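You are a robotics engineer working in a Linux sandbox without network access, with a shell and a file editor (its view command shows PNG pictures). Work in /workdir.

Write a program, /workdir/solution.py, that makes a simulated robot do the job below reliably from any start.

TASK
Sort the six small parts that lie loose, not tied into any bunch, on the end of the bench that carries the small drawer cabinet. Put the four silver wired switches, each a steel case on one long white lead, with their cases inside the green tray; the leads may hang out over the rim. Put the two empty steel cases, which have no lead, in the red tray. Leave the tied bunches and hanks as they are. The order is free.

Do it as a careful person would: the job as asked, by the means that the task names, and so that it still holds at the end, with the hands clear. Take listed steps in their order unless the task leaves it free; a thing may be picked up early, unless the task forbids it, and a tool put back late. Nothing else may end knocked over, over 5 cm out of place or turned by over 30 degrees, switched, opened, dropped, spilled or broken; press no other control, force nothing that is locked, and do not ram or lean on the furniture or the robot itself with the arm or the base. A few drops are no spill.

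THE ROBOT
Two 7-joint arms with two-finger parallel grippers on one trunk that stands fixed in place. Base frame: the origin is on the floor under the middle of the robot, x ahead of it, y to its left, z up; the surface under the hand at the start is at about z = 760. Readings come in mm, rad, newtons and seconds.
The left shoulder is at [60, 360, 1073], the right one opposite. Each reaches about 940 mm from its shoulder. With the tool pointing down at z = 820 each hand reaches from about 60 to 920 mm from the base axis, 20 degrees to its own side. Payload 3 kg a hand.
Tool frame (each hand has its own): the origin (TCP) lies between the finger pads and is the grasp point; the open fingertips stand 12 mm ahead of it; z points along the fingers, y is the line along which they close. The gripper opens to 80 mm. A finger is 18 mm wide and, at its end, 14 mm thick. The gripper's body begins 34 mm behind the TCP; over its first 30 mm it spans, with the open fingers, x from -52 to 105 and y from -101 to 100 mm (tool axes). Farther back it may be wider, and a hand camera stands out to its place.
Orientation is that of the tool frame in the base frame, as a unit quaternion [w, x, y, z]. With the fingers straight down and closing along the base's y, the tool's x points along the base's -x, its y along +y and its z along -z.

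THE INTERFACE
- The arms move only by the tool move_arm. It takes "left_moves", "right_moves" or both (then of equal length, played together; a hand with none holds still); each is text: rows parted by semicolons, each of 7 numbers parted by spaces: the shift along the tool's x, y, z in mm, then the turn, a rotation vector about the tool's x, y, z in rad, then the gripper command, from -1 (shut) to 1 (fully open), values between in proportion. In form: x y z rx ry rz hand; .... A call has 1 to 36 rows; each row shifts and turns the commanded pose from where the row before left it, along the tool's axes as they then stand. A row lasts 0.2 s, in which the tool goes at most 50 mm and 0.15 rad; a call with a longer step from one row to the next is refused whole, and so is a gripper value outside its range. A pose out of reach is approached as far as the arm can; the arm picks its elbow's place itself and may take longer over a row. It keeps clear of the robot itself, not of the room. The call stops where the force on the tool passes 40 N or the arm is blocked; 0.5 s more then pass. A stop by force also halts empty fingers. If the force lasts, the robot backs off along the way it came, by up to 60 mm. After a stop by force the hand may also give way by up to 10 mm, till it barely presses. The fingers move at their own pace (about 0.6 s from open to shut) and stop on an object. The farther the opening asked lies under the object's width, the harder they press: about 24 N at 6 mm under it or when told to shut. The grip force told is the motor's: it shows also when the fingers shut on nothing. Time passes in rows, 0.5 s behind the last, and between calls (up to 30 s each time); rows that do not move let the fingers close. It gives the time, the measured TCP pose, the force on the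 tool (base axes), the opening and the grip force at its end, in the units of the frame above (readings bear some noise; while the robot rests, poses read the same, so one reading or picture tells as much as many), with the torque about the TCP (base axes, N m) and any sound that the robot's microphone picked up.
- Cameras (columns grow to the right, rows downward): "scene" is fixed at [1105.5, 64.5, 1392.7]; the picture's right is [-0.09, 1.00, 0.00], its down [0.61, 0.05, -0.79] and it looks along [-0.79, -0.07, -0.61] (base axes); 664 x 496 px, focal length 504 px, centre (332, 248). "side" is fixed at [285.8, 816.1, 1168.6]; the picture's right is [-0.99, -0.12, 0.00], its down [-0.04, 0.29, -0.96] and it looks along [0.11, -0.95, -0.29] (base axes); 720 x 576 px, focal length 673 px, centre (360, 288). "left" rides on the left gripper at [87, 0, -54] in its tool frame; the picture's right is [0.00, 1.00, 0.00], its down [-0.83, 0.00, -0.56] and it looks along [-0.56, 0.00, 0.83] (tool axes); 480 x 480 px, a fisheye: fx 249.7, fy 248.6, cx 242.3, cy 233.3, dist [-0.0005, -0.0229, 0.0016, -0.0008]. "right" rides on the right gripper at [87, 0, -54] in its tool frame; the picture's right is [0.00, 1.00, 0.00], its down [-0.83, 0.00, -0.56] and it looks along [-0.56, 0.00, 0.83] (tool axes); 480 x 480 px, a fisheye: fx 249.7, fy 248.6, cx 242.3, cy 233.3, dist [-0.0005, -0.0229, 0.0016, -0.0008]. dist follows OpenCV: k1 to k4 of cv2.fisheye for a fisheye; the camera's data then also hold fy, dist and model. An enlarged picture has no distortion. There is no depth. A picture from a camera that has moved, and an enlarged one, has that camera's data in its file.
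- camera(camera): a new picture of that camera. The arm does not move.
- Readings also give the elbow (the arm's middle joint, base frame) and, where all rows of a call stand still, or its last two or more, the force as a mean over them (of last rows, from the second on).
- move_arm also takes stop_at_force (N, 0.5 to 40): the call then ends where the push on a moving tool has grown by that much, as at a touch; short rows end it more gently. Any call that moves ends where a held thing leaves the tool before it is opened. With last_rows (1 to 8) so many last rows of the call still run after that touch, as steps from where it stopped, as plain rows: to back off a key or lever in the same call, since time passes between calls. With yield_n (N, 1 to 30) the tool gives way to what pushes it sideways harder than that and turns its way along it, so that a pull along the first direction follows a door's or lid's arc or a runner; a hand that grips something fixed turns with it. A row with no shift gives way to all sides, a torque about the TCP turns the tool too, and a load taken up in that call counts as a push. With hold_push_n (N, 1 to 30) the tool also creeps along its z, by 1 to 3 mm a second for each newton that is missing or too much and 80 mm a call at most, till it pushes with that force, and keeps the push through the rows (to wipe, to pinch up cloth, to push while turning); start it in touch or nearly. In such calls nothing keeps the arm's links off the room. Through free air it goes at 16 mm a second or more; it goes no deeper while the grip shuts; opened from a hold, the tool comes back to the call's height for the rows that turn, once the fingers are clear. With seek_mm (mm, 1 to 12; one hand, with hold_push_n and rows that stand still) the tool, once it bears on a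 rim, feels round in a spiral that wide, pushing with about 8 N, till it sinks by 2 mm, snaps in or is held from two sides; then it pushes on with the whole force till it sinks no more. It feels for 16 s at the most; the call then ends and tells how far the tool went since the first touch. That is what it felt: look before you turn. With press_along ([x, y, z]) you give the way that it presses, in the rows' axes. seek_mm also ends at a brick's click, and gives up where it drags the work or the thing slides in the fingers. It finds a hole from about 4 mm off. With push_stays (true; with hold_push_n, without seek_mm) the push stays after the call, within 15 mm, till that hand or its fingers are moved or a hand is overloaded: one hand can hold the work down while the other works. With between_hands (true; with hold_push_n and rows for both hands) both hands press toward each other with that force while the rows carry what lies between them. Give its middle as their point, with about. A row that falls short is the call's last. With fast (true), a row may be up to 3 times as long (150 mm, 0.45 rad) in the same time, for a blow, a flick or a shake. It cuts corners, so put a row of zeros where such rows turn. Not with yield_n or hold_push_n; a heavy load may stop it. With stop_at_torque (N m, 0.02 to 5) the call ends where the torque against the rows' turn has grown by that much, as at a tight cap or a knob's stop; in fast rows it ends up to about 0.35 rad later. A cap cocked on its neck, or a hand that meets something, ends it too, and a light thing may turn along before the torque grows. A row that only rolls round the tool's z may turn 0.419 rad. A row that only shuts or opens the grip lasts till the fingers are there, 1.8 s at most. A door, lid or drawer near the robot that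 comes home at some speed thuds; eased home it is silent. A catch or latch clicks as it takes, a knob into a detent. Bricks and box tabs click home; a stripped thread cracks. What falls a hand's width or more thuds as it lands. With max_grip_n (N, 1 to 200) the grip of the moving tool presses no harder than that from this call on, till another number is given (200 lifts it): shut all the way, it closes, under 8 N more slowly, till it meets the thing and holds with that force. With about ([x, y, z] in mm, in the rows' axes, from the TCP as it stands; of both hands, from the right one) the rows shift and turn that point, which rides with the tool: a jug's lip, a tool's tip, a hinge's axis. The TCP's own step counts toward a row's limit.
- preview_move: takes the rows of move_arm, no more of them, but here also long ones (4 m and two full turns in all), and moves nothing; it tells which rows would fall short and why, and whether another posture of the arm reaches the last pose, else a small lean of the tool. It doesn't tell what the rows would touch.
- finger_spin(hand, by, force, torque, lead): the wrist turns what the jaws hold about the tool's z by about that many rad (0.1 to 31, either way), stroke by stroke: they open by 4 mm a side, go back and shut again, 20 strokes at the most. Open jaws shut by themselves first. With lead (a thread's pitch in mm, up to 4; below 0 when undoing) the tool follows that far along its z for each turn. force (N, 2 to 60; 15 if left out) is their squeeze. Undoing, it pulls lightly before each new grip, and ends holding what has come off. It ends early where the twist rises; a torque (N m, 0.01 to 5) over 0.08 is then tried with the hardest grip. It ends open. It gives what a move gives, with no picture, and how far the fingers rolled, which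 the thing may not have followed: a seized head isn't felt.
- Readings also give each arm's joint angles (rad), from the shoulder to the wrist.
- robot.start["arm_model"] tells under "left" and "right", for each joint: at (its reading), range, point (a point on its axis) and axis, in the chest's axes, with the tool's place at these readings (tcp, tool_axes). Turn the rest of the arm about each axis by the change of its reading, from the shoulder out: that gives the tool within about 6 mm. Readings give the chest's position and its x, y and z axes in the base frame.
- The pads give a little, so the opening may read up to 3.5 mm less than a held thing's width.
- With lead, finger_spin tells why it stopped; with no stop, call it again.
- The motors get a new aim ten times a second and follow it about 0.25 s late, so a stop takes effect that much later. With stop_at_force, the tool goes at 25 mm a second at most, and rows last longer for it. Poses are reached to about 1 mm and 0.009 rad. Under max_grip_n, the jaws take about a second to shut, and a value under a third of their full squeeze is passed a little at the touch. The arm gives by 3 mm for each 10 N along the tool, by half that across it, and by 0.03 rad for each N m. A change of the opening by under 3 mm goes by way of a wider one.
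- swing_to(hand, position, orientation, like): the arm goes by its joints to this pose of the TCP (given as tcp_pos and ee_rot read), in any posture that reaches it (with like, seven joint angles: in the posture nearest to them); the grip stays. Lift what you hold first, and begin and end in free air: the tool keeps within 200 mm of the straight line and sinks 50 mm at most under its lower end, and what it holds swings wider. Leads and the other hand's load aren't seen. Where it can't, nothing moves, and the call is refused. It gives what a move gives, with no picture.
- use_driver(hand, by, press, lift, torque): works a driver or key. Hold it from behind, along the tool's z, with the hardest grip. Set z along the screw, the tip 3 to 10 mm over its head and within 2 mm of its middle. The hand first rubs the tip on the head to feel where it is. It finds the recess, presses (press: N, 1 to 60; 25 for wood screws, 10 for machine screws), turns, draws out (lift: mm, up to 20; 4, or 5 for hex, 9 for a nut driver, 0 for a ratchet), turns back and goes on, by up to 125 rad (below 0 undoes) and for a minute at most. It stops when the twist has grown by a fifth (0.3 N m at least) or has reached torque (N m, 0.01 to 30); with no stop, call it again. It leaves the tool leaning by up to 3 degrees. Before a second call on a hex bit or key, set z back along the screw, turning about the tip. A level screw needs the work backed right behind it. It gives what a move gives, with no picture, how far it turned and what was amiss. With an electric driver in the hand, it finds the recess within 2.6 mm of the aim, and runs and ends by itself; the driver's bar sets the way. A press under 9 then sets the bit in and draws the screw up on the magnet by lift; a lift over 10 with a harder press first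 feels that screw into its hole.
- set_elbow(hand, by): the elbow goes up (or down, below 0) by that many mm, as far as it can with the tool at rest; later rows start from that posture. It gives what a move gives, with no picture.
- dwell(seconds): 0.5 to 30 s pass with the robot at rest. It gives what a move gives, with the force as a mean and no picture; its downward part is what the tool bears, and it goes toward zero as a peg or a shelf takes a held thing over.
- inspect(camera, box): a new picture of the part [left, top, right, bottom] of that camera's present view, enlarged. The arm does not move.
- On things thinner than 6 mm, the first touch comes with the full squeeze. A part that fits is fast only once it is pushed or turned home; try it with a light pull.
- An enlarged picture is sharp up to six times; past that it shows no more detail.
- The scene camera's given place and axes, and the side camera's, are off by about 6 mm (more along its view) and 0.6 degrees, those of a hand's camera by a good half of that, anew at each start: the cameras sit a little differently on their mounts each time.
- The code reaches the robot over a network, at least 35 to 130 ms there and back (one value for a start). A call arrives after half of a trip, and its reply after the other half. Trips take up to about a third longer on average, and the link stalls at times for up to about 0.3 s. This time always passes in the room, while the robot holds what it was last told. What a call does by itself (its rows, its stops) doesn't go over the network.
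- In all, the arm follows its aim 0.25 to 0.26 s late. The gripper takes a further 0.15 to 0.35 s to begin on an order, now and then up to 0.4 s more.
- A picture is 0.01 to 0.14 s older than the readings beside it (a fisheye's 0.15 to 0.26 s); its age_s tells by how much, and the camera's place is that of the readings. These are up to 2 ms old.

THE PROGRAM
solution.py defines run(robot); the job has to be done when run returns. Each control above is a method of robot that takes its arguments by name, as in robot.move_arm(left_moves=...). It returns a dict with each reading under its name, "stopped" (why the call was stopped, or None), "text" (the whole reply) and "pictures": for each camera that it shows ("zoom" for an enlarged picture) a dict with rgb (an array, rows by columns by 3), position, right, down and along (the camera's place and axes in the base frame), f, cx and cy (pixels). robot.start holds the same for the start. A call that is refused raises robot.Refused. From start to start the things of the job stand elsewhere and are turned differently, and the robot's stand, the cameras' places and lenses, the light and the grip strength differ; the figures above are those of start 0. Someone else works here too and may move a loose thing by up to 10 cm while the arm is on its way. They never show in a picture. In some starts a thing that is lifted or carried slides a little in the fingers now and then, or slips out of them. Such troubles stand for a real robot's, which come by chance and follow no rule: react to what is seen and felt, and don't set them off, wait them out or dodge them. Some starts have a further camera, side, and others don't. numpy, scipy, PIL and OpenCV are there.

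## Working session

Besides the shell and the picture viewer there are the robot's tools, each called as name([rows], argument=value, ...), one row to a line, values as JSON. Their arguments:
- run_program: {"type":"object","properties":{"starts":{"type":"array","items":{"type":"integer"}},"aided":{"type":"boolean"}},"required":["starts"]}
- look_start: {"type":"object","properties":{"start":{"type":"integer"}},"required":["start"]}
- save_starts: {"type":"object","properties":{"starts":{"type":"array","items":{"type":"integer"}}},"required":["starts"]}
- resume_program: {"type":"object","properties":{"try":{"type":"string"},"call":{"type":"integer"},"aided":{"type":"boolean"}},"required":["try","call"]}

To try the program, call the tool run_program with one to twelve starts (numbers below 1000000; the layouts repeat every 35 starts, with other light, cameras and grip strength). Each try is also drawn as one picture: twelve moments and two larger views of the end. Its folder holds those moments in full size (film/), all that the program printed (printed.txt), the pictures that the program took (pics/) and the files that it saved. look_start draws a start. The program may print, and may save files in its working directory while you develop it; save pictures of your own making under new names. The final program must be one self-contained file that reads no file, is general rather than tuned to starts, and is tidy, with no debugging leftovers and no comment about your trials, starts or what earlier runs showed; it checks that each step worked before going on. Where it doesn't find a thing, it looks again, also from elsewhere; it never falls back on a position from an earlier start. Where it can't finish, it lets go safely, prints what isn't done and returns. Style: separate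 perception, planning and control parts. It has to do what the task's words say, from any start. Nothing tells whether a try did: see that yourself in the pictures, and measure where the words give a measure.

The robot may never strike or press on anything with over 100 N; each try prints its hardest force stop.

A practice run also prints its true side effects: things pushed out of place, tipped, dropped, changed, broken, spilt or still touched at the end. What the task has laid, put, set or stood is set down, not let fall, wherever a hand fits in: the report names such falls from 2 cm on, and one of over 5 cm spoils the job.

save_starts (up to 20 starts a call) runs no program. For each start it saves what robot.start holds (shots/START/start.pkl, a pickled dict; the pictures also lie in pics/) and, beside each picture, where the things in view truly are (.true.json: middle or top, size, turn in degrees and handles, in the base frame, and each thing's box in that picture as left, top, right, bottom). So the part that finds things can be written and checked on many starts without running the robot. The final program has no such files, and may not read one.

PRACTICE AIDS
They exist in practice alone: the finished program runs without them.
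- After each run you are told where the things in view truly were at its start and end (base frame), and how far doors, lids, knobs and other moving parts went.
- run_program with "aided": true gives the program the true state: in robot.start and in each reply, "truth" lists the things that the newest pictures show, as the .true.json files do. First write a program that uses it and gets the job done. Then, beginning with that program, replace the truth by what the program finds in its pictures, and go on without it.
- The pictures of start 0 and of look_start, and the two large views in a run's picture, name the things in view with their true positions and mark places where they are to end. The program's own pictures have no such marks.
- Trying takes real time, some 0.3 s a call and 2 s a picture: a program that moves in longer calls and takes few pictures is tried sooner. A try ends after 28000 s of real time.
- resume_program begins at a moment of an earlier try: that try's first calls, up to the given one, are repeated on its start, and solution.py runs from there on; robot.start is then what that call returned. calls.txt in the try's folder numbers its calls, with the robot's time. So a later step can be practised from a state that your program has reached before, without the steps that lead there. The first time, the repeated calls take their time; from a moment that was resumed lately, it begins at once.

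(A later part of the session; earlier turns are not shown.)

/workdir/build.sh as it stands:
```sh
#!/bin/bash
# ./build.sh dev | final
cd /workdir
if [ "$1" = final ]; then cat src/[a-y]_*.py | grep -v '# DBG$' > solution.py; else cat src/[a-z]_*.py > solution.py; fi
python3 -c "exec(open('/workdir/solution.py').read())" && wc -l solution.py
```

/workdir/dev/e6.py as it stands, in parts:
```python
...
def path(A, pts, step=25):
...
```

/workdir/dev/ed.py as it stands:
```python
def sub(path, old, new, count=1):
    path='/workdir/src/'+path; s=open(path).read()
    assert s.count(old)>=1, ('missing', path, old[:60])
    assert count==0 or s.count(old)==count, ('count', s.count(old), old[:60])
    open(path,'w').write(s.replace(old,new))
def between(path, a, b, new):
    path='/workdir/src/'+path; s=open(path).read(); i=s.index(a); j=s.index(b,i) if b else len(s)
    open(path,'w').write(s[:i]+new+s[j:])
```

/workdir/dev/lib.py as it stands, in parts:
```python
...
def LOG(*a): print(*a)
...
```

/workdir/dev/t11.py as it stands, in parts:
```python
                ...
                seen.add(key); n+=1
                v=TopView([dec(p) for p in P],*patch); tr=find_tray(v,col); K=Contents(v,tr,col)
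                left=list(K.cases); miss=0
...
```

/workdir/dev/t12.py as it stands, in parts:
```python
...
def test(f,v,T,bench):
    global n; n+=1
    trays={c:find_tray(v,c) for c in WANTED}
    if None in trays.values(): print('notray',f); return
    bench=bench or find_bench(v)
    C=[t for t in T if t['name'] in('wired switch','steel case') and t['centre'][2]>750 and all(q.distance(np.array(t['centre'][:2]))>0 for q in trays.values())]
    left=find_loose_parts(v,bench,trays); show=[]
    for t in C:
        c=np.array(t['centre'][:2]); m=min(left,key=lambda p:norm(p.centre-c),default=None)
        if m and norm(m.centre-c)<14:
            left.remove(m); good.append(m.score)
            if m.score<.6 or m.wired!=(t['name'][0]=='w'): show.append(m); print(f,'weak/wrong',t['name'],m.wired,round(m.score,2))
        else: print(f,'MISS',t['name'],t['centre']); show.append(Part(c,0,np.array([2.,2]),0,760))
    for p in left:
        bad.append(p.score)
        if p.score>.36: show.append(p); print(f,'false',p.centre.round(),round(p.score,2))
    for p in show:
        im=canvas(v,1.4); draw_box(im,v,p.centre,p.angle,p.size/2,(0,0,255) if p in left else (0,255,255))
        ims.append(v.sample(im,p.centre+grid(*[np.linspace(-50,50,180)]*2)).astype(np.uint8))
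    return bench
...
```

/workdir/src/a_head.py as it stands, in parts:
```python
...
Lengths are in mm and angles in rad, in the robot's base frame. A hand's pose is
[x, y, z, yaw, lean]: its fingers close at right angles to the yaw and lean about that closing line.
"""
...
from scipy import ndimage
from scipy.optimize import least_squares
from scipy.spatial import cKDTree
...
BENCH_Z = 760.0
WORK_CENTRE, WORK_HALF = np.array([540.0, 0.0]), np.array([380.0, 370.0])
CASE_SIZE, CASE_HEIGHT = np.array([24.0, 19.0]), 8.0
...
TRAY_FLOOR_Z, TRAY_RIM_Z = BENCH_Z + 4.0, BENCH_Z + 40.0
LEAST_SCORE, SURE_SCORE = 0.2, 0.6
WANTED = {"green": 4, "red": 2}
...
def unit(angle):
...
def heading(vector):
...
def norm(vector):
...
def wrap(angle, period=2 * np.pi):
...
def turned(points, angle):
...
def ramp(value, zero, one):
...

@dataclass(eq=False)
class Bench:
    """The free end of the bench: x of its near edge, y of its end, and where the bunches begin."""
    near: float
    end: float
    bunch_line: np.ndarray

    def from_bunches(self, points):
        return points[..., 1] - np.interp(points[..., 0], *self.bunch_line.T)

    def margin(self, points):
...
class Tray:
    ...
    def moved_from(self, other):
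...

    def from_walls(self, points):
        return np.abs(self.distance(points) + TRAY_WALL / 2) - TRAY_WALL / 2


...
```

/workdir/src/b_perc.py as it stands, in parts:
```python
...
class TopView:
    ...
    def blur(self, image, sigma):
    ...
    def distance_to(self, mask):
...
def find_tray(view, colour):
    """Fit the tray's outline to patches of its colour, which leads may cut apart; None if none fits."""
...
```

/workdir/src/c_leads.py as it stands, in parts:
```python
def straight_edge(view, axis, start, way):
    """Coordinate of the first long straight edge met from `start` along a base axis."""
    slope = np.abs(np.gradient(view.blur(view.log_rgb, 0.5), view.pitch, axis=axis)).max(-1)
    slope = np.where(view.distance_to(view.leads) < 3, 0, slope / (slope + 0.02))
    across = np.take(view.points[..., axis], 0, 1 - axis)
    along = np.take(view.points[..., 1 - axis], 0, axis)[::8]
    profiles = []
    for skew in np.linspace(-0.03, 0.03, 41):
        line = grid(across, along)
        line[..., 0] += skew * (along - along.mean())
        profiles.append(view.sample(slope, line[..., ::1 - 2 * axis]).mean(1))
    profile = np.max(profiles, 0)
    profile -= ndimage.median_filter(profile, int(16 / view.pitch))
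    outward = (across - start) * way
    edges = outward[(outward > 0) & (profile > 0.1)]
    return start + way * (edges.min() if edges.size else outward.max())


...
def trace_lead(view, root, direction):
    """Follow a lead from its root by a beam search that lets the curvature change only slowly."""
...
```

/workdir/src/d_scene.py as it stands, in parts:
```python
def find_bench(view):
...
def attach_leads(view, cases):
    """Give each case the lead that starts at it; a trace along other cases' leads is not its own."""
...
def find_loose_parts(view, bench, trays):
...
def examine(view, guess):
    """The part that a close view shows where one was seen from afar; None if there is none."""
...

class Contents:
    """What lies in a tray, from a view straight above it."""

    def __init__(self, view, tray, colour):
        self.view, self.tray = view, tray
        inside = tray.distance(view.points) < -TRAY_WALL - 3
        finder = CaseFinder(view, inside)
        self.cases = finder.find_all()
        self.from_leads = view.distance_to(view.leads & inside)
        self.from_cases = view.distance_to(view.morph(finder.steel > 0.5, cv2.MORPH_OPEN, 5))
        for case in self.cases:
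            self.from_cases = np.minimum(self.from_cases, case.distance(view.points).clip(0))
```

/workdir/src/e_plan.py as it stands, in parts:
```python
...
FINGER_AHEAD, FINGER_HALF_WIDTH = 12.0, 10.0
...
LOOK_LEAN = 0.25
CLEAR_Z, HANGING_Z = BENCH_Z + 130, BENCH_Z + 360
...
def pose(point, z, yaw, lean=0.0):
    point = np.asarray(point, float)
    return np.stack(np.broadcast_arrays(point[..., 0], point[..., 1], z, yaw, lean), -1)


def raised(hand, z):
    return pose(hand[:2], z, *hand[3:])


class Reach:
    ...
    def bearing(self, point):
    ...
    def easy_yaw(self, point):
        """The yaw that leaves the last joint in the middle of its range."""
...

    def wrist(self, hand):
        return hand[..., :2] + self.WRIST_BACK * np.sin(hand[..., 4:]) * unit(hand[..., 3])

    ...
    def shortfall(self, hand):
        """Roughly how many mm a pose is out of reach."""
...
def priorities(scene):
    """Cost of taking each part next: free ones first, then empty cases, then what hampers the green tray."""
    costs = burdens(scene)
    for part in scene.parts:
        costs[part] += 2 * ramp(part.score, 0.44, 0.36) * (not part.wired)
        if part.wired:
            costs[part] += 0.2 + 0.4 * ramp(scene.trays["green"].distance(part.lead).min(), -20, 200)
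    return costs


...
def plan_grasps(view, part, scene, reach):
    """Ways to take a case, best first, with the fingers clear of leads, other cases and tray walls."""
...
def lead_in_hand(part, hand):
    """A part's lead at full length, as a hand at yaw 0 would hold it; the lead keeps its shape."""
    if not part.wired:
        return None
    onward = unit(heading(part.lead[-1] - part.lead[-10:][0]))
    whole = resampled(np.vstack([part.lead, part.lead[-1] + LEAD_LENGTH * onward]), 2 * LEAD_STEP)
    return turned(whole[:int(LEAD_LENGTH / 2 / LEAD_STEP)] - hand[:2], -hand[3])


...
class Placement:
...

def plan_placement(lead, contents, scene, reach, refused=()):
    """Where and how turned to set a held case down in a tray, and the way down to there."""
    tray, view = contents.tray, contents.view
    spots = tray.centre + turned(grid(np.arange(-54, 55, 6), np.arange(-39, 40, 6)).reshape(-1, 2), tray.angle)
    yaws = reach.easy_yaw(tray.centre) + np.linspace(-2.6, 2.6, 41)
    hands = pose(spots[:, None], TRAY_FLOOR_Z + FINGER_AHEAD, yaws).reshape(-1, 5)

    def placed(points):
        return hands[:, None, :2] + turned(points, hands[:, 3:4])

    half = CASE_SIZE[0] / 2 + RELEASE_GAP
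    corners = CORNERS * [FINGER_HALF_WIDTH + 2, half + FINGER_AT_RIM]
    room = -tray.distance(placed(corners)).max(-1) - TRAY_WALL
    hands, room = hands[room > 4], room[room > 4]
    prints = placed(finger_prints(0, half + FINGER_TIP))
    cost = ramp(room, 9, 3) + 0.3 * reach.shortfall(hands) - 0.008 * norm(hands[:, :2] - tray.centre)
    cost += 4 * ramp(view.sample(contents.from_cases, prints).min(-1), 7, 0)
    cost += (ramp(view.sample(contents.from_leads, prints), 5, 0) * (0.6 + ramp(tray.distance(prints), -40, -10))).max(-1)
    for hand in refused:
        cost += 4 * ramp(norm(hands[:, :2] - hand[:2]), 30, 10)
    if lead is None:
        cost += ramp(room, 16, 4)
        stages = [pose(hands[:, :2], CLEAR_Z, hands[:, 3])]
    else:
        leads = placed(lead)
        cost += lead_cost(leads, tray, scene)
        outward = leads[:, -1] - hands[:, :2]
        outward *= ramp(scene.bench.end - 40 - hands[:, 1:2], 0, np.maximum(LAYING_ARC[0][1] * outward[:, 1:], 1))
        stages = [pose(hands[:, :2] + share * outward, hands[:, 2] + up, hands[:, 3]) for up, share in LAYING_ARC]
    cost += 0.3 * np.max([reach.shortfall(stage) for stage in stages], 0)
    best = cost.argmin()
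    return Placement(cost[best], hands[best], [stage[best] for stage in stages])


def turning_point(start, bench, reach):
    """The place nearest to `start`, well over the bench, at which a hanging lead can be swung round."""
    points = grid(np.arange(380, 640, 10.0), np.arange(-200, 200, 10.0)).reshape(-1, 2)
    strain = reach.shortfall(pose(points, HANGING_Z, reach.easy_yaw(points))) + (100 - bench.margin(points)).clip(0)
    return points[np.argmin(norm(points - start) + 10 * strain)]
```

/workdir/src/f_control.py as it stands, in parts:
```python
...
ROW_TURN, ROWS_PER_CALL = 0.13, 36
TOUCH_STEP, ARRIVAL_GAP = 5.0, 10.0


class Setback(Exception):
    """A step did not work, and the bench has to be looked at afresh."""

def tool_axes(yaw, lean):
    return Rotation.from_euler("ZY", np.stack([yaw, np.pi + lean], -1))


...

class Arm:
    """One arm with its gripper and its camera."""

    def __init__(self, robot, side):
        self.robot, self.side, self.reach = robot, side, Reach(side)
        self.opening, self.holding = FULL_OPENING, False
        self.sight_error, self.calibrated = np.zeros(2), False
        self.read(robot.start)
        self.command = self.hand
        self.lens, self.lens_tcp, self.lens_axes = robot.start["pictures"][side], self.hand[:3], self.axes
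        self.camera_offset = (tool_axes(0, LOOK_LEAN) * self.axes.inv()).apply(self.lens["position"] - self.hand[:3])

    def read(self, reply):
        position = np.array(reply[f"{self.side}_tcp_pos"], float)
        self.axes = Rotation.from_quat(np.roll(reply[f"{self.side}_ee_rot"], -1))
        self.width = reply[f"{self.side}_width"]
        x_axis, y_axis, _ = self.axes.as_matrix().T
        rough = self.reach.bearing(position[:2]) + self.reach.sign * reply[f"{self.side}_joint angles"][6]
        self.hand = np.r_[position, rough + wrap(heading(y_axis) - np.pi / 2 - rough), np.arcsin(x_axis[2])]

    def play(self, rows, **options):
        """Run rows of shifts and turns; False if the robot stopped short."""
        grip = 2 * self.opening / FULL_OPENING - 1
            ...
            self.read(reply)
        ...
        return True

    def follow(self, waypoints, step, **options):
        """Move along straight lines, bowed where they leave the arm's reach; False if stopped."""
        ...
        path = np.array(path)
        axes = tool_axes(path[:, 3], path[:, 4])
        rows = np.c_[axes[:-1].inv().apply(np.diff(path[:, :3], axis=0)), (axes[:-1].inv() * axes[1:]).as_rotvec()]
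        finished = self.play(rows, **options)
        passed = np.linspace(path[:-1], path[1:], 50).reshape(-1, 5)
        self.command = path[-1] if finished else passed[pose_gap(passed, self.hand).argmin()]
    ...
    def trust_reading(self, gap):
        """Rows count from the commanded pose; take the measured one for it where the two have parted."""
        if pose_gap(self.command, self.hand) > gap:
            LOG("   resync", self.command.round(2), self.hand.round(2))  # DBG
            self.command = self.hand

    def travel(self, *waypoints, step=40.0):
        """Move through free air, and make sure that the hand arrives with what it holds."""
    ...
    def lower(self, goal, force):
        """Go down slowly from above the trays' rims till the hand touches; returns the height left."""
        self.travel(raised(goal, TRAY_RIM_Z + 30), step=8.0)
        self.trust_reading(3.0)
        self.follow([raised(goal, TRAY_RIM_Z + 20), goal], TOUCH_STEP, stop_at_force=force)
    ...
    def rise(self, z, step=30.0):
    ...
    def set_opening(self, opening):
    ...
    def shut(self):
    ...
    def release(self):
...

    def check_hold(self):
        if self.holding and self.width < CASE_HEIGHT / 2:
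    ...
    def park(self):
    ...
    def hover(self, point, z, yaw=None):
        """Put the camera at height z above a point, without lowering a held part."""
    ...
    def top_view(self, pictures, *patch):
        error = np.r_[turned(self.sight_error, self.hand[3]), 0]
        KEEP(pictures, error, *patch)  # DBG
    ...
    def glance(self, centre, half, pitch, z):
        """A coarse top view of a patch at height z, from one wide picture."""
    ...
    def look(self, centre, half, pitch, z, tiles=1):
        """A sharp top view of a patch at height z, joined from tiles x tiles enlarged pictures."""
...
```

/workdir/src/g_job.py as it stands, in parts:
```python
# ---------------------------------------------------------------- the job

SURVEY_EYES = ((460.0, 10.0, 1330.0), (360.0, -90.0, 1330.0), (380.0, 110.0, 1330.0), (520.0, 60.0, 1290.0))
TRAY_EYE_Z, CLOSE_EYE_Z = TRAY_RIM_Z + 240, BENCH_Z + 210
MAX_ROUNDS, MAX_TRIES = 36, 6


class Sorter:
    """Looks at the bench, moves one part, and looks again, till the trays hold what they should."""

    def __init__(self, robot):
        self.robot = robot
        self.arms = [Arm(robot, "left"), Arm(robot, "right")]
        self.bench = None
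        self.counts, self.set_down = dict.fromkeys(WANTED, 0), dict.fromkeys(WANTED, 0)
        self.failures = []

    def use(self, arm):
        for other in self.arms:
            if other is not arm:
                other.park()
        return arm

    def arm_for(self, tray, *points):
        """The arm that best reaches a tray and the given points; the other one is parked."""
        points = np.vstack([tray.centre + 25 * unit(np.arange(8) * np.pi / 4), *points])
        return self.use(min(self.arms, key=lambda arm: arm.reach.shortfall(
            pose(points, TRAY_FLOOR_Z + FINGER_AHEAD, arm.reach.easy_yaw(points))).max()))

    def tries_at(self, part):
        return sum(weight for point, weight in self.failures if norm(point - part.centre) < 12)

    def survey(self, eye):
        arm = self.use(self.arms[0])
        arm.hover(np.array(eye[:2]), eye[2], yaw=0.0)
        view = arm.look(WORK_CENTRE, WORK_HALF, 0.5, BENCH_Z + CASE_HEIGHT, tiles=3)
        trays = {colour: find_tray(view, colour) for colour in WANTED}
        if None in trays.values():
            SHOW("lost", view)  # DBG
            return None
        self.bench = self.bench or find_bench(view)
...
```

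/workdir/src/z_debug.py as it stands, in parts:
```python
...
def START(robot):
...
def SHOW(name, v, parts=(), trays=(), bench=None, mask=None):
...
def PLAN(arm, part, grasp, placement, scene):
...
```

```bash
cd /workdir; cat > /tmp/e.py <<'E'
exec(open('/workdir/dev/ed.py').read())
sub('c_leads.py','''    slope = np.abs(np.gradient(view.blur(view.log_rgb, 0.5), view.pitch, axis=axis)).max(-1)
    slope = np.where(view.distance_to(view.leads) < 3, 0, slope / (slope + 0.02))
''','''    sigmas = np.roll([0.5, 5.0], axis) / view.pitch
    smooth = cv2.GaussianBlur(view.log_rgb, (0, 0), sigmas[1], sigmaY=sigmas[0])
    slope = np.abs(np.gradient(smooth, view.pitch, axis=axis)).max(-1)
    slope = np.where(view.distance_to(view.whiteness > 0.6) < 4, 0, slope / (slope + 0.02))
''')
sub('c_leads.py','ndimage.median_filter(profile, int(16 / view.pitch))','ndimage.grey_opening(profile, int(24 / view.pitch))')
sub('c_leads.py','(profile > 0.1)','(profile > 0.17)')
sub('a_head.py','''[x, y, z, yaw, lean]: its fingers close at right angles to the yaw and lean about that closing line.''','''[x, y, z, yaw, lean, roll]: its fingers close at right angles to the yaw and lean about that line.''')
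sub('a_head.py','import least_squares','import least_squares, linear_sum_assignment')
sub('a_head.py','''    def from_walls''','''    def carried(self, points, before):
        """Where points that lay in the tray as it stood before are now."""
        return self.centre + turned(points - before.centre, wrap(self.angle - before.angle, np.pi))

    def from_walls''')
sub('e_plan.py','z, yaw, lean), -1)','z, yaw, lean, 0.0), -1)')
sub('e_plan.py','*hand[3:])','*hand[3:5])')
sub('e_plan.py','np.sin(hand[..., 4:])','np.sin(hand[..., 4:5])')
sub('e_plan.py','yaws).reshape(-1, 5)','yaws).reshape(-1, 6)')
sub('e_plan.py','''    def wrist(self''','''    def nearest_yaw(self, point, yaw):
        return np.clip(yaw, *self.easy_yaw(point) + (self.WRIST_SWING - 0.1) * np.array([-1, 1]))

    def wrist(self''')
between('f_control.py','def tool_axes','class Arm','''def tool_axes(hand):
    return Rotation.from_euler("ZYX", hand[..., 3:]) * FINGERS_DOWN


def pose_gap(first, second):
    return norm((first - second) * [1, 1, 1, 100, 100, 100])


''')
sub('f_control.py','TOUCH_STEP, ARRIVAL_GAP = 5.0, 10.0\n','TOUCH_STEP, ARRIVAL_GAP = 5.0, 10.0\nFINGERS_DOWN = Rotation.from_euler("Y", np.pi)\n')
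sub('f_control.py','np.zeros(2), False','np.zeros(3), False')
sub('f_control.py','''        self.camera_offset = (tool_axes(0, LOOK_LEAN) * self.axes.inv()).apply(self.lens["position"] - self.hand[:3])
''','''        looking = tool_axes(pose([0, 0], 0, 0, LOOK_LEAN))
        self.camera_offset = (looking * self.axes.inv()).apply(self.lens["position"] - self.hand[:3])
''')
between('f_control.py','        x_axis, y_axis, _ =','    def play','''        yaw, lean, roll = (self.axes * FINGERS_DOWN).as_euler("ZYX")
        rough = self.reach.bearing(position[:2]) + self.reach.sign * reply[f"{self.side}_joint angles"][6]
        self.hand = np.r_[position, rough + wrap(yaw - rough), lean, roll]

''')
sub('f_control.py','tool_axes(path[:, 3], path[:, 4])','tool_axes(path)')
sub('f_control.py','50).reshape(-1, 5)','50).reshape(-1, 6)')
sub('f_control.py','self.trust_reading(3.0)','self.trust_reading(1.5)')
sub('f_control.py','''            LOG("   resync", self.command.round(2), self.hand.round(2))  # DBG
''','''            if pose_gap(self.command, self.hand) > 5: LOG("   resync", self.command.round(2), self.hand.round(2))  # DBG
''')
sub('f_control.py','np.r_[turned(self.sight_error, self.hand[3]), 0]','np.r_[turned(self.sight_error[:2], self.hand[3]), self.sight_error[2]]')
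between('d_scene.py','@dataclass(eq=False)\nclass Scene','class Contents','''@dataclass(eq=False)
class Scene:
    view: TopView
    bench: Bench
    trays: dict
    parts: list
    contents: dict


''')
s=open('/workdir/src/d_scene.py').read()+'''class Stock:
    """Keeps track of the cases that were set down in one tray."""

    def __init__(self):
        self.spots, self.tray, self.seen = np.zeros((0, 2)), None, 0

    def add(self, spot, tray):
        self.spots, self.tray = np.vstack([tray.carried(self.spots, self.tray), spot]), tray

    def update(self, contents, most):
        """Match the spots with a new view. Returns the cases that got into the tray some other way.

        A spot whose case doesn't show is kept, as it may be covered, unless there are over `most`.
        """
        spots = contents.tray.carried(self.spots, self.tray or contents.tray)
        centres = np.array([case.centre for case in contents.cases]).reshape(-1, 2)
        doubts = 100 * ramp(np.array([case.score for case in contents.cases]), SURE_SCORE, LEAST_SCORE)
        old, new = linear_sum_assignment(norm(spots[:, None] - centres) + doubts)
        covered = np.delete(spots, old, 0)[:max(most - len(new), 0)]
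        self.spots, self.tray, self.seen = np.vstack([centres[new], covered]), contents.tray, len(centres)
        return [case for index, case in enumerate(contents.cases) if index not in new]


'''
open('/workdir/src/d_scene.py','w').write(s)
open('/workdir/src/g_job.py','w').write('''# ---------------------------------------------------------------- the job

SURVEY_EYES = ((460.0, 10.0, 1330.0), (360.0, -90.0, 1330.0), (380.0, 110.0, 1330.0), (520.0, 60.0, 1290.0))
TRAY_EYE_Z, CLOSE_EYE_Z = TRAY_RIM_Z + 240, BENCH_Z + 210
MAX_ROUNDS, MAX_FRUITLESS, MAX_TRIES = 40, 14, 6


class Sorter:
    """Looks at the bench, moves one part, and looks again, till the trays hold what they should."""

    def __init__(self, robot):
        self.robot = robot
        self.arms = [Arm(robot, "left"), Arm(robot, "right")]
        self.bench = None
        self.stocks = {colour: Stock() for colour in WANTED}
        self.failures = []

    def use(self, arm):
        for other in self.arms:
            if other is not arm:
                other.park()
        return arm

    def arm_for(self, tray, point):
        """The arm that best reaches both a tray and a point; the other one is parked."""
        points = np.vstack([tray.centre + 25 * unit(np.arange(8) * np.pi / 4), point])
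        return self.use(min(self.arms, key=lambda arm: arm.reach.shortfall(
            pose(points, TRAY_FLOOR_Z + FINGER_AHEAD, arm.reach.easy_yaw(points))).max()))

    def tries_at(self, part):
        return sum(weight for point, weight in self.failures if norm(point - part.centre) < 12)

    def view_bench(self, arm, eye):
        arm.hover(np.array(eye[:2]), eye[2], yaw=0.0)
        view = arm.look(WORK_CENTRE, WORK_HALF, 0.5, BENCH_Z + CASE_HEIGHT, tiles=3 if arm.calibrated else 2)
        trays = {colour: find_tray(view, colour) for colour in WANTED}
        if None in trays.values():
            SHOW("lost", view)  # DBG
            raise Setback("a tray was not found")
        return view, trays

    def view_tray(self, arm, colour, centre, yaw=None):
        arm.hover(centre, TRAY_EYE_Z, yaw)
        view = arm.look(centre, 125.0, 0.4, TRAY_FLOOR_Z + CASE_HEIGHT)
        tray = find_tray(view, colour)
        if tray is None:
            SHOW("lost", view)  # DBG
            raise Setback(f"the {colour} tray is not where it was")
        return view, tray

    def view_part(self, arm, guess):
        """A close view of a part, and the part as it shows there (None if it does not)."""
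        arm.hover(guess.centre, CLOSE_EYE_Z)
        view = arm.look(guess.centre, 55.0, 0.25, guess.floor + CASE_HEIGHT)
        part = examine(view, guess)
        SHOW("close", view, [part] if part else [])  # DBG
        return view, part

    def calibrate(self, arm, centre):
        """Find the camera's errors on the red tray: sideways from a half turn, in height from its size."""
        trays, turns = [], []
        for yaw in arm.reach.bearing(centre) + np.array([np.pi / 2, -np.pi / 2]):
            view, tray = self.view_tray(arm, "red", centre, yaw)
            trays.append(tray)
            turns.append(turned(np.eye(2), arm.hand[3]).T)
        sideways = np.linalg.lstsq(turns[0] - turns[1], trays[0].centre - trays[1].centre, rcond=None)[0]
        height = (view.eye[2] - TRAY_RIM_Z) * (1 - 1 / tray.scale)
        LOG("  calibration", arm.side, sideways.round(1), round(height, 1))  # DBG
        if norm(sideways) > 15:
            raise Setback("the red tray moved while it was measured")
        arm.sight_error, arm.calibrated = np.r_[sideways, height], True

    def look_into(self, arm, scene, colour):
        contents = Contents(*self.view_tray(arm, colour, scene.trays[colour].centre))
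        scene.trays[colour], scene.contents[colour] = contents.tray, contents
        SHOW("tray", contents.view, contents.cases, [contents.tray], mask=contents.from_cases == 0)  # DBG
        return contents

    def survey(self, eye):
        """Map the bench and both trays. The scene's parts are those that are to be moved now."""
        arm = self.use(self.arms[0])
        if not arm.calibrated:
            self.calibrate(arm, self.view_bench(arm, eye)[1]["red"].centre)
        view, trays = self.view_bench(arm, eye)
        self.bench = self.bench or find_bench(view)
        loose = [part for part in find_loose_parts(view, self.bench, trays) if self.tries_at(part) < MAX_TRIES]
        SHOW("survey", view, loose, trays.values(), bench=self.bench)  # DBG
        scene, fallen = Scene(view, self.bench, trays, loose, {}), []
        sure = [part.colour for part in loose if part.score > SURE_SCORE]
        for colour, stock in self.stocks.items():
            fallen += stock.update(self.look_into(arm, scene, colour), WANTED[colour] - sure.count(colour))
        if len(sure) + sum(len(stock.spots) for stock in self.stocks.values()) < sum(WANTED.values()):
            scene.parts += attach_leads(view, [part for part in fallen if self.tries_at(part) < MAX_TRIES])
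        return scene

    def choose(self, scene):
        """The part that is safest to take, seen from close by, with its arm and its grasps.

        A close look may show that another part should go first. The chosen one leaves the scene.
        """
        costs = {part: cost + self.tries_at(part) for part, cost in priorities(scene).items()}
        LOG("  costs", [(p.colour[0], p.centre.round().tolist(), round(float(c), 2)) for p, c in costs.items()])  # DBG
        examined = set()
        while True:
            guess = min(costs, key=costs.get)
            arm = self.arm_for(scene.trays[guess.colour], guess.centre)
            if not arm.calibrated:
                self.calibrate(arm, scene.trays["red"].centre)
            view, part = self.view_part(arm, guess)
            if part is None:
                self.failures.append((guess.centre, 2 if guess.score > SURE_SCORE else MAX_TRIES))
                raise Setback("no part lies where one was seen")
            grasps = plan_grasps(view, part, scene, arm.reach)
            if guess not in examined:
                examined.add(guess)
                costs[guess] += max(grasps[0].cost - 0.5, 0) + 2 * (part.wired != guess.wired)
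            if costs[guess] <= min(costs.values()):
                scene.parts.remove(guess)
                return arm, with_whole_lead(part, guess), grasps[self.tries_at(guess) // 2 * 2:][:2]

    def sort_next(self, scene):
        arm, part, grasps = self.choose(scene)
        grasp, placement = plan_transfer(part, grasps, scene, arm.reach)
        PLAN(arm, part, grasp, placement, scene)  # DBG
        self.failures.append((part.centre, 1))
        self.pick(arm, grasp)
        try:
            self.carry(arm, part, placement.hand)
            self.place(arm, part, grasp, placement, scene)
        finally:
            if arm.holding:
                self.carry(arm, part, grasp.hand)
                arm.set_down()
        self.failures.pop()
        self.stocks[part.colour].add(arm.hand[:2], scene.trays[part.colour])

    def pick(self, arm, grasp):
        arm.opening = grasp.opening
        arm.travel(raised(grasp.hand, CLEAR_Z), step=30.0)
        if arm.lower(grasp.hand, 5.0) > 4.5:
            raise Setback("the fingers met something above the part")
        arm.shut()
        LOG("  picked", arm.hand.round(2), arm.width)  # DBG
        if not any(-3.5 < arm.width - size < 0.8 for size in (*CASE_SIZE, CASE_HEIGHT)):
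            arm.set_opening(grasp.opening)
            raise Setback("the fingers did not shut on a case alone")

    def carry(self, arm, part, goal):
        """Lift the held part till any lead hangs free, and bring it above a pose."""
        start = arm.command
        if part.wired:
            point = turning_point(start[:2], self.bench, arm.reach)
            before, after = (pose(point, HANGING_Z, arm.reach.nearest_yaw(point, end[3])) for end in (start, goal))
            arm.travel(raised(start, max(start[2], CLEAR_Z)), before, step=20.0)
            arm.travel(after, raised(goal, HANGING_Z), step=30.0)
        else:
            arm.travel(raised(start, max(start[2], CLEAR_Z - 40)), raised(goal, CLEAR_Z), step=30.0)

    def place(self, arm, part, grasp, placement, scene):
        """Set the held case down on the tray's floor, after a check that the tray is still there."""
        refused = []
        for _ in range(MAX_TRIES):
            expected = scene.trays[part.colour]
            view = arm.glance(expected.centre, 220.0, 0.8, TRAY_FLOOR_Z + CASE_HEIGHT)
            tray = find_tray(view, part.colour)
            SHOW("glance", view, [], [tray] if tray else [])  # DBG
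            if refused or tray is None or tray.moved_from(expected) > 8:
                scene.trays[part.colour] = tray or expected
                self.look_into(arm, scene, part.colour)
                placement = plan_placement(part, grasp, scene, arm.reach, refused)
                arm.travel(raised(placement.hand, arm.hand[2]), step=30.0)
            arm.travel(*placement.approach, step=20.0)
            if arm.lower(placement.hand, 3.0) < 13:
                LOG("  placed", arm.hand.round(2), arm.width)  # DBG
                arm.release()
                return
            refused.append(placement.hand)
            arm.travel(raised(placement.hand, HANGING_Z if part.wired else CLEAR_Z), step=20.0)
        raise Setback("no free spot was found in the tray")

    def all_seen(self):
        return all(stock.seen == len(stock.spots) == WANTED[colour] for colour, stock in self.stocks.items())

    def sort_all(self):
        """Sort till every part shows in its tray, or no viewpoint shows anything more to do."""
        fruitless = 0
        for _ in range(MAX_ROUNDS):
            fruitless += 1
            try:
                scene = self.survey(SURVEY_EYES[(fruitless - 1) % len(SURVEY_EYES)])
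                if scene.parts:
                    self.sort_next(scene)
                    fruitless = 0
                elif self.all_seen() or fruitless >= len(SURVEY_EYES):
                    return
            except (Setback, self.robot.Refused) as trouble:
                print(f"Looking again: {trouble}.")
                LOG("SETBACK", trouble)  # DBG
                if fruitless >= MAX_FRUITLESS or any(arm.holding for arm in self.arms):
                    return

    def withdraw(self):
        """Set down whatever is still held, and take both hands clear."""
        for arm in self.arms:
            if arm.holding:
                arm.set_down()
            arm.rise(HANGING_Z)

    def report(self):
        for (colour, stock), name in zip(self.stocks.items(), ("wired switches", "empty cases")):
            state = "Done" if len(stock.spots) == WANTED[colour] else "Not done"
            print(f"{state}: {len(stock.spots)} of {WANTED[colour]} {name} were set down in the {colour} tray, "
                  f"and {stock.seen} cases show there.")


def run(robot):
    START(robot)  # DBG
    sorter = Sorter(robot)
    try:
        sorter.sort_all()
    finally:
        sorter.withdraw()
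        sorter.report()
''')
sub('f_control.py','''    def check_hold''','''    def set_down(self):
        """Put the held part on whatever lies below it."""
        self.follow([raised(self.command, BENCH_Z + FINGER_AHEAD)], TOUCH_STEP, stop_at_force=4.0)
        self.release()

    def check_hold''')
sub('d_scene.py','def __init__(self, view, tray, colour):','def __init__(self, view, tray):')
sub('d_scene.py','''@dataclass(eq=False)
class Scene''','''def with_whole_lead(part, guess):
    """A closely seen part with the lead that was traced from afar, if both start on the same side."""
    if part.wired and guess.wired:
        lead = guess.lead + part.centre - guess.centre
        if norm(lead[0] - part.lead[0]) < 8:
            return replace(part, lead=lead)
    return part


@dataclass(eq=False)
class Scene''')
sub('e_plan.py','def plan_placement(lead, contents, scene, reach, refused=()):','def plan_placement(part, grasp, scene, reach, refused=()):')
sub('e_plan.py','    tray, view = contents.tray, contents.view\n','    contents = scene.contents[part.colour]\n    tray, view = contents.tray, contents.view\n')
sub('e_plan.py','    if lead is None:\n','    if not part.wired:\n')
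sub('e_plan.py','leads = placed(lead)','leads = placed(lead_in_hand(part, grasp.hand))')
sub('e_plan.py','''    if not part.wired:
        return None
''','')
sub('e_plan.py','''def turning_point''','''def plan_transfer(part, grasps, scene, reach):
    """The grasp and the placement that go best together."""
    plans = [(grasp, plan_placement(part, grasp, scene, reach)) for grasp in grasps]
    return min(plans, key=lambda plan: plan[0].cost + plan[1].cost + 0.03 * abs(plan[0].hand[3] - plan[1].hand[3]))


def turning_point''')
sub('e_plan.py','''        costs[part] += 2 * ramp(part.score, 0.44, 0.36) * (not part.wired)
''','''        costs[part] += 2 * ramp(part.score, SURE_SCORE, LEAST_SCORE) * (not part.wired) - 3 * (part.floor > BENCH_Z)
''')
sub('e_plan.py','free ones first, then empty cases, then what hampers the green tray','fallen and free ones first, empty cases before switches')
E
python3 /tmp/e.py; sed -i 's/Contents(v,tr,col)/Contents(v,tr)/' dev/t11.py; sed -i "s/    trays={c:find_tray(v,c) for c in WANTED}/    v.seen\&=v.points[...,0]<v.eye[0]+340; trays={c:find_tray(v,c) for c in WANTED}/" dev/t12.py
(python3 dev/t12.py data b 2>&1 | tail -12; python3 dev/t11.py '0[01][19]_*' | tail -20) > /tmp/o1 & python3 dev/t12.py '011*' c 2>&1 | tail -20; wait; cat /tmp/o1
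```

```text
011_start2/v008 false [271.  65.] 0.44
011_start2/v015 false [381.  94.] 0.44
011_start3/v035 false [402.  80.] 0.39
011_start4/v001 false [335.  87.] 0.44
011_start4/v001 false [428.  75.] 0.37
011_start4/v008 false [334.  84.] 0.44
011_start4/v008 false [426.  71.] 0.37
011_start4/v013 false [331.  84.] 0.42
011_start4/v013 false [426.  72.] 0.36
011_start5/v059 false [377. 226.] 0.38
011_start6/v011 weak/wrong wired switch False 0.95
011_start6/v016 false [334. -27.] 0.41
011_start6/v021 weak/wrong steel case True 1.15
011_start6/v021 false [340. -21.] 0.39
011_start6/v026 weak/wrong steel case True 1.15
011_start6/v026 false [308. -61.] 0.36
011_start6/v033 false [298. -64.] 0.36
011_start6/v062 false [298. -71.] 0.36
011_start6/v069 false [300. -57.] 0.37
70 good [0.67 0.74 0.77 0.84 1.1 ] bad 294 [0.37 0.37 0.38 0.39 0.39 0.41 0.42 0.43 0.44 0.44 0.44 0.44]
4 false [335.  87.] 0.43
4 false [426.  75.] 0.37
5 weak/wrong steel case False 0.5
6 false [ 220. -102.] 0.36
8 weak/wrong steel case False 0.52
14 weak/wrong steel case False 0.3
16 weak/wrong wired switch False 1.33
16 false [215. -64.] 0.42
16 false [321.  -6.] 0.4
15 good [0.3  0.51 0.73 0.82 1.15] bad 64 [0.32 0.32 0.32 0.33 0.33 0.34 0.34 0.36 0.37 0.4  0.42 0.43]
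009_start0/v002 red 0 miss 0 false [0.38, 0.33, 0.26, 0.23, 0.21] [0.38, 0.33, 0.26, 0.23, 0.21]
009_start0/v045 red 2 miss 0 false [0.37, 0.33, 0.25, 0.22] [1.48, 1.43, 0.37, 0.33, 0.25, 0.22]
009_start1/v029 green 4 miss 1 false [] [1.3, 0.97, 0.59]
011_start0/v002 red 0 miss 0 false [0.37, 0.33, 0.25, 0.2] [0.37, 0.33, 0.25, 0.2]
011_start5/v002 red 0 miss 0 false [0.38, 0.28] [0.38, 0.28]
011_start5/v007 red 1 miss 0 false [0.39, 0.3] [1.4, 0.39, 0.3]
011_start5/v024 green 3 miss 1 false [0.35, 0.22] [1.32, 1.28, 0.35, 0.22]
011_start5/v034 green 4 miss 1 false [0.3] [1.33, 1.15, 1.01, 0.3]
011_start6/v025 green 3 miss 0 false [0.39, 0.28] [1.28, 0.78, 0.54, 0.39, 0.28]
011_start6/v037 red 3 miss 0 false [0.37, 0.31] [1.46, 1.43, 0.92, 0.37, 0.31]
011_start6/v049 green 4 miss 1 false [0.48, 0.29] [1.25, 0.82, 0.52, 0.48, 0.29]
011_start7/v009 green 0 miss 0 false [0.39, 0.31, 0.29] [0.39, 0.31, 0.29]
011_start7/v012 green 1 miss 0 false [0.39, 0.3, 0.29, 0.22] [0.91, 0.39, 0.3, 0.29, 0.22]
011_start7/v017 green 2 miss 0 false [0.38, 0.28] [1.39, 1.18, 0.38, 0.28]
011_start7/v032 green 4 miss 0 false [0.37] [1.18, 0.89, 0.88, 0.7, 0.37]
011_start9/v015 red 2 miss 0 false [0.37, 0.32, 0.23, 0.2] [1.45, 1.43, 0.37, 0.32, 0.23, 0.2]
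011_start9/v025 green 2 miss 0 false [0.36, 0.3] [0.81, 0.45, 0.36, 0.3]
011_start9/v030 green 3 miss 0 false [0.38, 0.29] [1.18, 0.84, 0.46, 0.38, 0.29]
011_start9/v035 green 4 miss 0 false [0.37] [1.2, 0.74, 0.74, 0.62, 0.37]
90 good [0.45 0.53 0.61 0.68 1.17] bad 253 [0.37 0.37 0.37 0.38 0.38 0.38 0.38 0.39 0.39 0.39 0.39 0.48]
```

```bash
cd /workdir; python3 -c "
import cv2,numpy as np
a,b=cv2.imread('view/b.png'),cv2.imread('view/c.png'); w=max(a.shape[1],b.shape[1])
cv2.imwrite('view/a.png',np.vstack([np.pad(i,((0,0),(0,w-i.shape[1]),(0,0))) for i in (a,b)]))"
```

```text
(no output)
```

View /workdir/view/a.png

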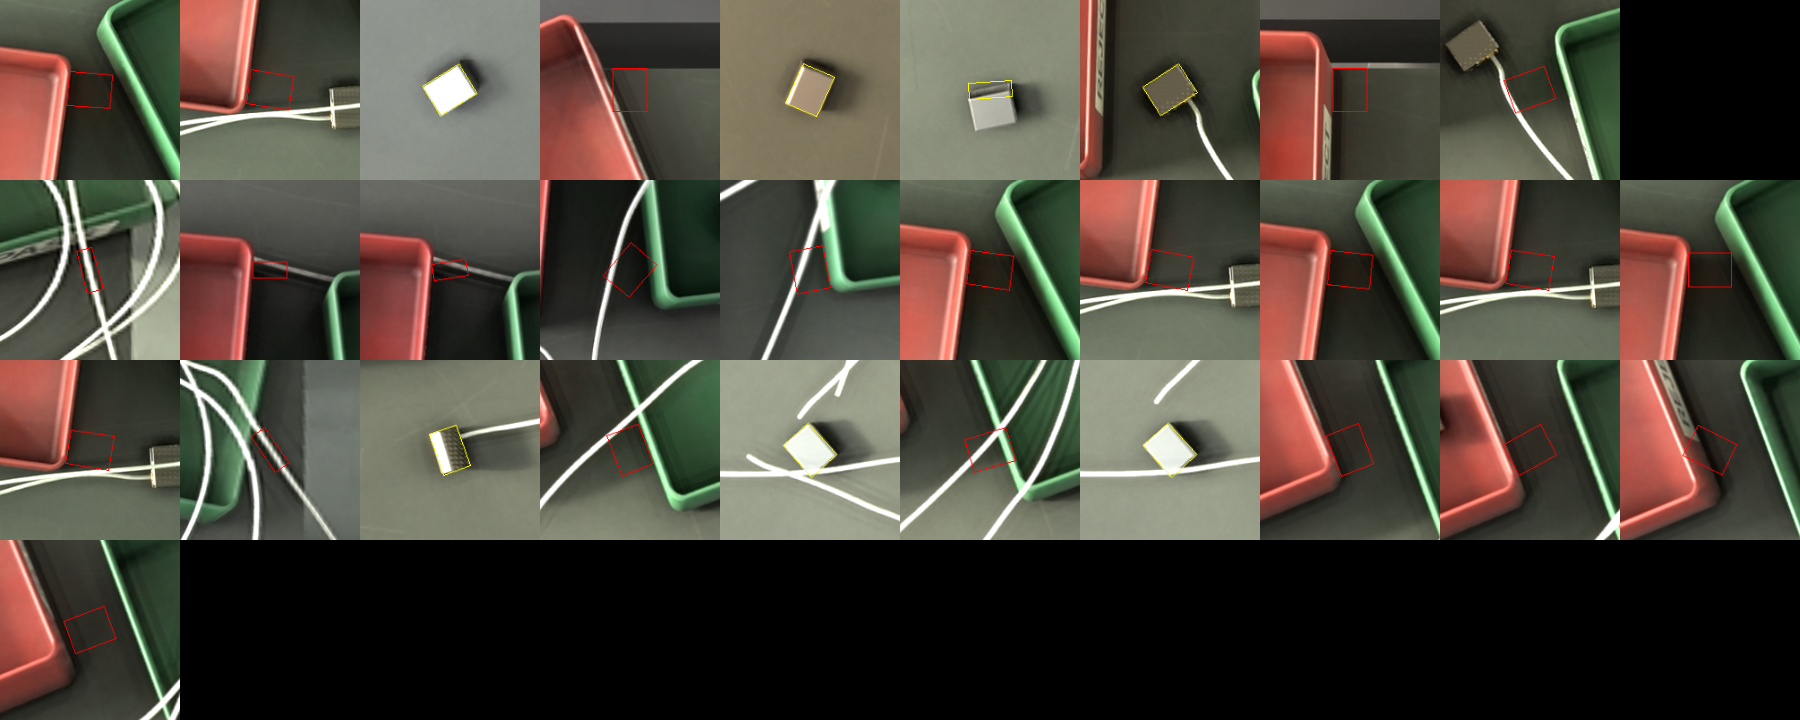

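```bash
cd /workdir; cat > /tmp/e.py <<'E'
exec(open('/workdir/dev/ed.py').read())
sub('a_head.py','= 0.2, 0.6','= 0.46, 0.62')
between('d_scene.py','def with_whole_lead','@dataclass(eq=False)\nclass Scene','''def whole_lead(view, guess, part):
    """The lead whose start a close look has shown, traced on in the wide view; None for an empty case."""
    if not part.wired:
        return None
    start = part.lead + guess.centre - part.centre
    traces = [start, trace_lead(view, start[0], heading(start[:3][-1] - start[0]))]
    if guess.wired and norm(guess.lead[0] - start[0]) < 8:
        traces.append(guess.lead)
    return max(traces, key=len)


''')
between('g_job.py','        costs = {part: cost + self.tries_at','    def sort_next','''        costs, hardships = priorities(scene), {}

        def cost(part):
            return costs[part] + hardships.get(part, 0) + self.tries_at(part)

        while True:
            LOG("  costs", [(p.colour[0], p.centre.round().tolist(), round(float(cost(p)), 2)) for p in costs])  # DBG
            guess = min(scene.parts, key=cost)
            arm = self.arm_for(scene.trays[guess.colour], guess.centre)
            if not arm.calibrated:
                self.calibrate(arm, scene.trays["red"].centre)
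            view, part = self.view_part(arm, guess)
            if part is None:
                self.failures.append((guess.centre, 2 if guess.score > SURE_SCORE else MAX_TRIES))
                raise Setback("no part lies where one was seen")
            grasps, mistaken = plan_grasps(view, part, scene, arm.reach), part.wired != guess.wired
            guess.lead = part.lead = whole_lead(scene.view, guess, part)
            if guess not in hardships:
                costs, hardships[guess] = priorities(scene), max(grasps[0].cost - 0.5, 0)
                if mistaken or min(scene.parts, key=cost) is not guess:
                    continue
            scene.parts.remove(guess)
            return arm, part, grasps[self.tries_at(guess) // 2 * 2:][:2]

''')
sub('g_job.py','attach_leads(view, [part for part in fallen if self.tries_at(part) < MAX_TRIES])','[part for part in fallen if self.tries_at(part) < MAX_TRIES]')
E
python3 /tmp/e.py; ./build.sh dev
```

```text
1260 solution.py
```

run_program(starts=[8,4], aided=true)

```text
start 8: the program ran to its end; ended at 368 s after 221 calls; force stops 0; side effects: none; picture: runs/012_start8/film.png
truly, at the start (base frame, mm): steel case middle [746.0, 155.0, 764.0], turned 125.0 degrees; red parts tray top [374.0, -2.0, 763.0], turned -77.0 degrees; steel case middle [765.0, 45.0, 764.0], turned -23.0 degrees; wired switch middle [548.0, 114.0, 764.0], turned -113.0 degrees; green parts tray top [375.0, 224.0, 763.0], turned -39.0 degrees; wired switch middle [627.0, 18.0, 764.0], turned 68.0 degrees; wired switch middle [550.0, 188.0, 764.0], turned -49.0 degrees; wired switch middle [520.0, -40.0, 764.0], turned -162.0 degrees; parts tray middle [374.0, -2.0, 780.0], turned -77.0 degrees; switch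 lead middle [566.0, -100.0, 769.0]; switch lead middle [585.0, -40.0, 766.0]; parts tray middle [375.0, 224.0, 780.0], turned -39.0 degrees; switch lead middle [585.0, -198.0, 781.0]; switch lead middle [631.0, 125.0, 765.0]; long switch bunch middle [657.0, -292.0, 780.0], turned -90.0 degrees
truly, at the end (base frame, mm): steel case middle [396.0, -4.0, 768.0], turned 101.0 degrees; red parts tray top [374.0, -2.0, 763.0], turned -77.0 degrees; steel case middle [356.0, -15.0, 768.0], turned -79.0 degrees; wired switch middle [349.0, 253.0, 770.0], turned -115.0 degrees; green parts tray top [375.0, 224.0, 763.0], turned -39.0 degrees; wired switch middle [394.0, 246.0, 772.0], turned 157.0 degrees; wired switch middle [361.0, 185.0, 768.0], turned -29.0 degrees; wired switch middle [370.0, 212.0, 776.0], turned -59.0 degrees; green cord middle [467.0, -620.0, 810.0]; white sleeve bunch middle [489.0, -646.0, 817.0], turned -76.0 degrees; switch lead middle [419.0, 100.0, 781.0]; parts tray middle [374.0, -2.0, 780.0], turned -77.0 degrees; switch lead middle [468.0, 156.0, 782.0]; long switch bunch middle [624.0, -482.0, 777.0], turned -90.0 degrees; green cord middle [580.0, -590.0, 777.0]; long switch bunch middle [640.0, -592.0, 781.0], turned -90.0 degrees
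truly, parts that move: third left small parts cabinet drawer slides from 0 (shut) to 125 (open) mm: 0 at the start, 0 to 0 on the way, 0 at the end; second left small parts cabinet drawer slides from 0 (shut) to 125 (open) mm: 0 at the start, 0 to 0 on the way, 0 at the end; third second small parts cabinet drawer slides from 0 (shut) to 125 (open) mm: 0 at the start, 0 to 0 on the way, 0 at the end; second second small parts cabinet drawer slides from 0 (shut) to 125 (open) mm: 0 at the start, 0 to 0 on the way, 0 at the end; bottom left small parts cabinet drawer slides from 0 (shut) to 125 (open) mm: 0 at the start, 0 to 0 on the way, 0 at the end; top left small parts cabinet drawer slides from 0 (shut) to 125 (open) mm: 0 at the start, 0 to 0 on the way, 0 at the end; bottom second small parts cabinet drawer slides from 0 (shut) to 125 (open) mm: 0 at the start, 0 to 0 on the way, 0 at the end; third third small parts cabinet drawer slides from 0 (shut) to 125 (open) mm: 0 at the start, 0 to 0 on the way, 0 at the end
Done: 4 of 4 wired switches were set down in the green tray, and 4 cases show there.
Done: 2 of 2 empty cases were set down in the red tray, and 2 cases show there.

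start 4: the program ran to its end; ended at 541 s after 331 calls; force stops 0; side effects: lead is still touched; picture: runs/012_start4/film.png
truly, at the start (base frame, mm): steel case middle [668.0, 140.0, 764.0], turned -141.0 degrees; red parts tray top [370.0, -11.0, 763.0], turned 82.0 degrees; steel case middle [618.0, 8.0, 764.0], turned 90.0 degrees; wired switch middle [433.0, 216.0, 764.0], turned -179.0 degrees; green parts tray top [317.0, 180.0, 763.0], turned 117.0 degrees; wired switch middle [506.0, 2.0, 764.0], turned -144.0 degrees; wired switch middle [436.0, 117.0, 764.0], turned -176.0 degrees; wired switch middle [547.0, 194.0, 766.0], turned -94.0 degrees; switch lead middle [526.0, -176.0, 774.0]; switch lead middle [467.0, -70.0, 768.0]; thin green wire hank middle [721.0, -237.0, 772.0], turned -90.0 degrees; long switch bunch middle [607.0, -292.0, 780.0], turned -90.0 degrees; switch lead middle [450.0, 32.0, 765.0]; parts tray middle [317.0, 180.0, 780.0], turned 117.0 degrees; long switch bunch middle [704.0, -358.0, 786.0], turned -90.0 degrees; parts tray middle [370.0, -11.0, 780.0], turned 82.0 degrees
truly, at the end (base frame, mm): steel case middle [394.0, -22.0, 768.0], turned -97.0 degrees; red parts tray top [370.0, -13.0, 763.0], turned 82.0 degrees; steel case middle [343.0, -2.0, 768.0], turned 84.0 degrees; wired switch middle [294.0, 233.0, 778.0], turned 71.0 degrees; green parts tray top [317.0, 180.0, 763.0], turned 117.0 degrees; wired switch middle [326.0, 181.0, 779.0], turned 84.0 degrees; wired switch middle [274.0, 181.0, 771.0], turned -62.0 degrees; wired switch middle [278.0, 225.0, 776.0], turned 61.0 degrees; green cord middle [417.0, -620.0, 810.0]; switch lead middle [370.0, 68.0, 795.0];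 white sleeve bunch middle [439.0, -646.0, 817.0], turned -76.0 degrees; parts tray middle [370.0, -13.0, 780.0], turned 82.0 degrees; long switch bunch middle [574.0, -482.0, 777.0], turned -90.0 degrees; green cord middle [530.0, -590.0, 777.0]; long switch bunch middle [590.0, -592.0, 781.0], turned -90.0 degrees; switch lead middle [281.0, 124.0, 789.0]
truly, parts that move: third second small parts cabinet drawer slides from 0 (shut) to 125 (open) mm: 0 at the start, 0 to 0 on the way, 0 at the end; second second small parts cabinet drawer slides from 0 (shut) to 125 (open) mm: 0 at the start, 0 to 0 on the way, 0 at the end; third third small parts cabinet drawer slides from 0 (shut) to 125 (open) mm: 0 at the start, 0 to 0 on the way, 0 at the end; second third small parts cabinet drawer slides from 0 (shut) to 125 (open) mm: 0 at the start, 0 to 0 on the way, 0 at the end; third left small parts cabinet drawer slides from 0 (shut) to 125 (open) mm: 0 at the start, 0 to 0 on the way, 0 at the end
Looking again: no part lies where one was seen.
Looking again: the fingers met something above the part.
Looking again: the fingers met something above the part.
Not done: 3 of 4 wired switches were set down in the green tray, and 3 cases show there.
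Done: 2 of 2 empty cases were set down in the red tray, and 2 cases show there.
```

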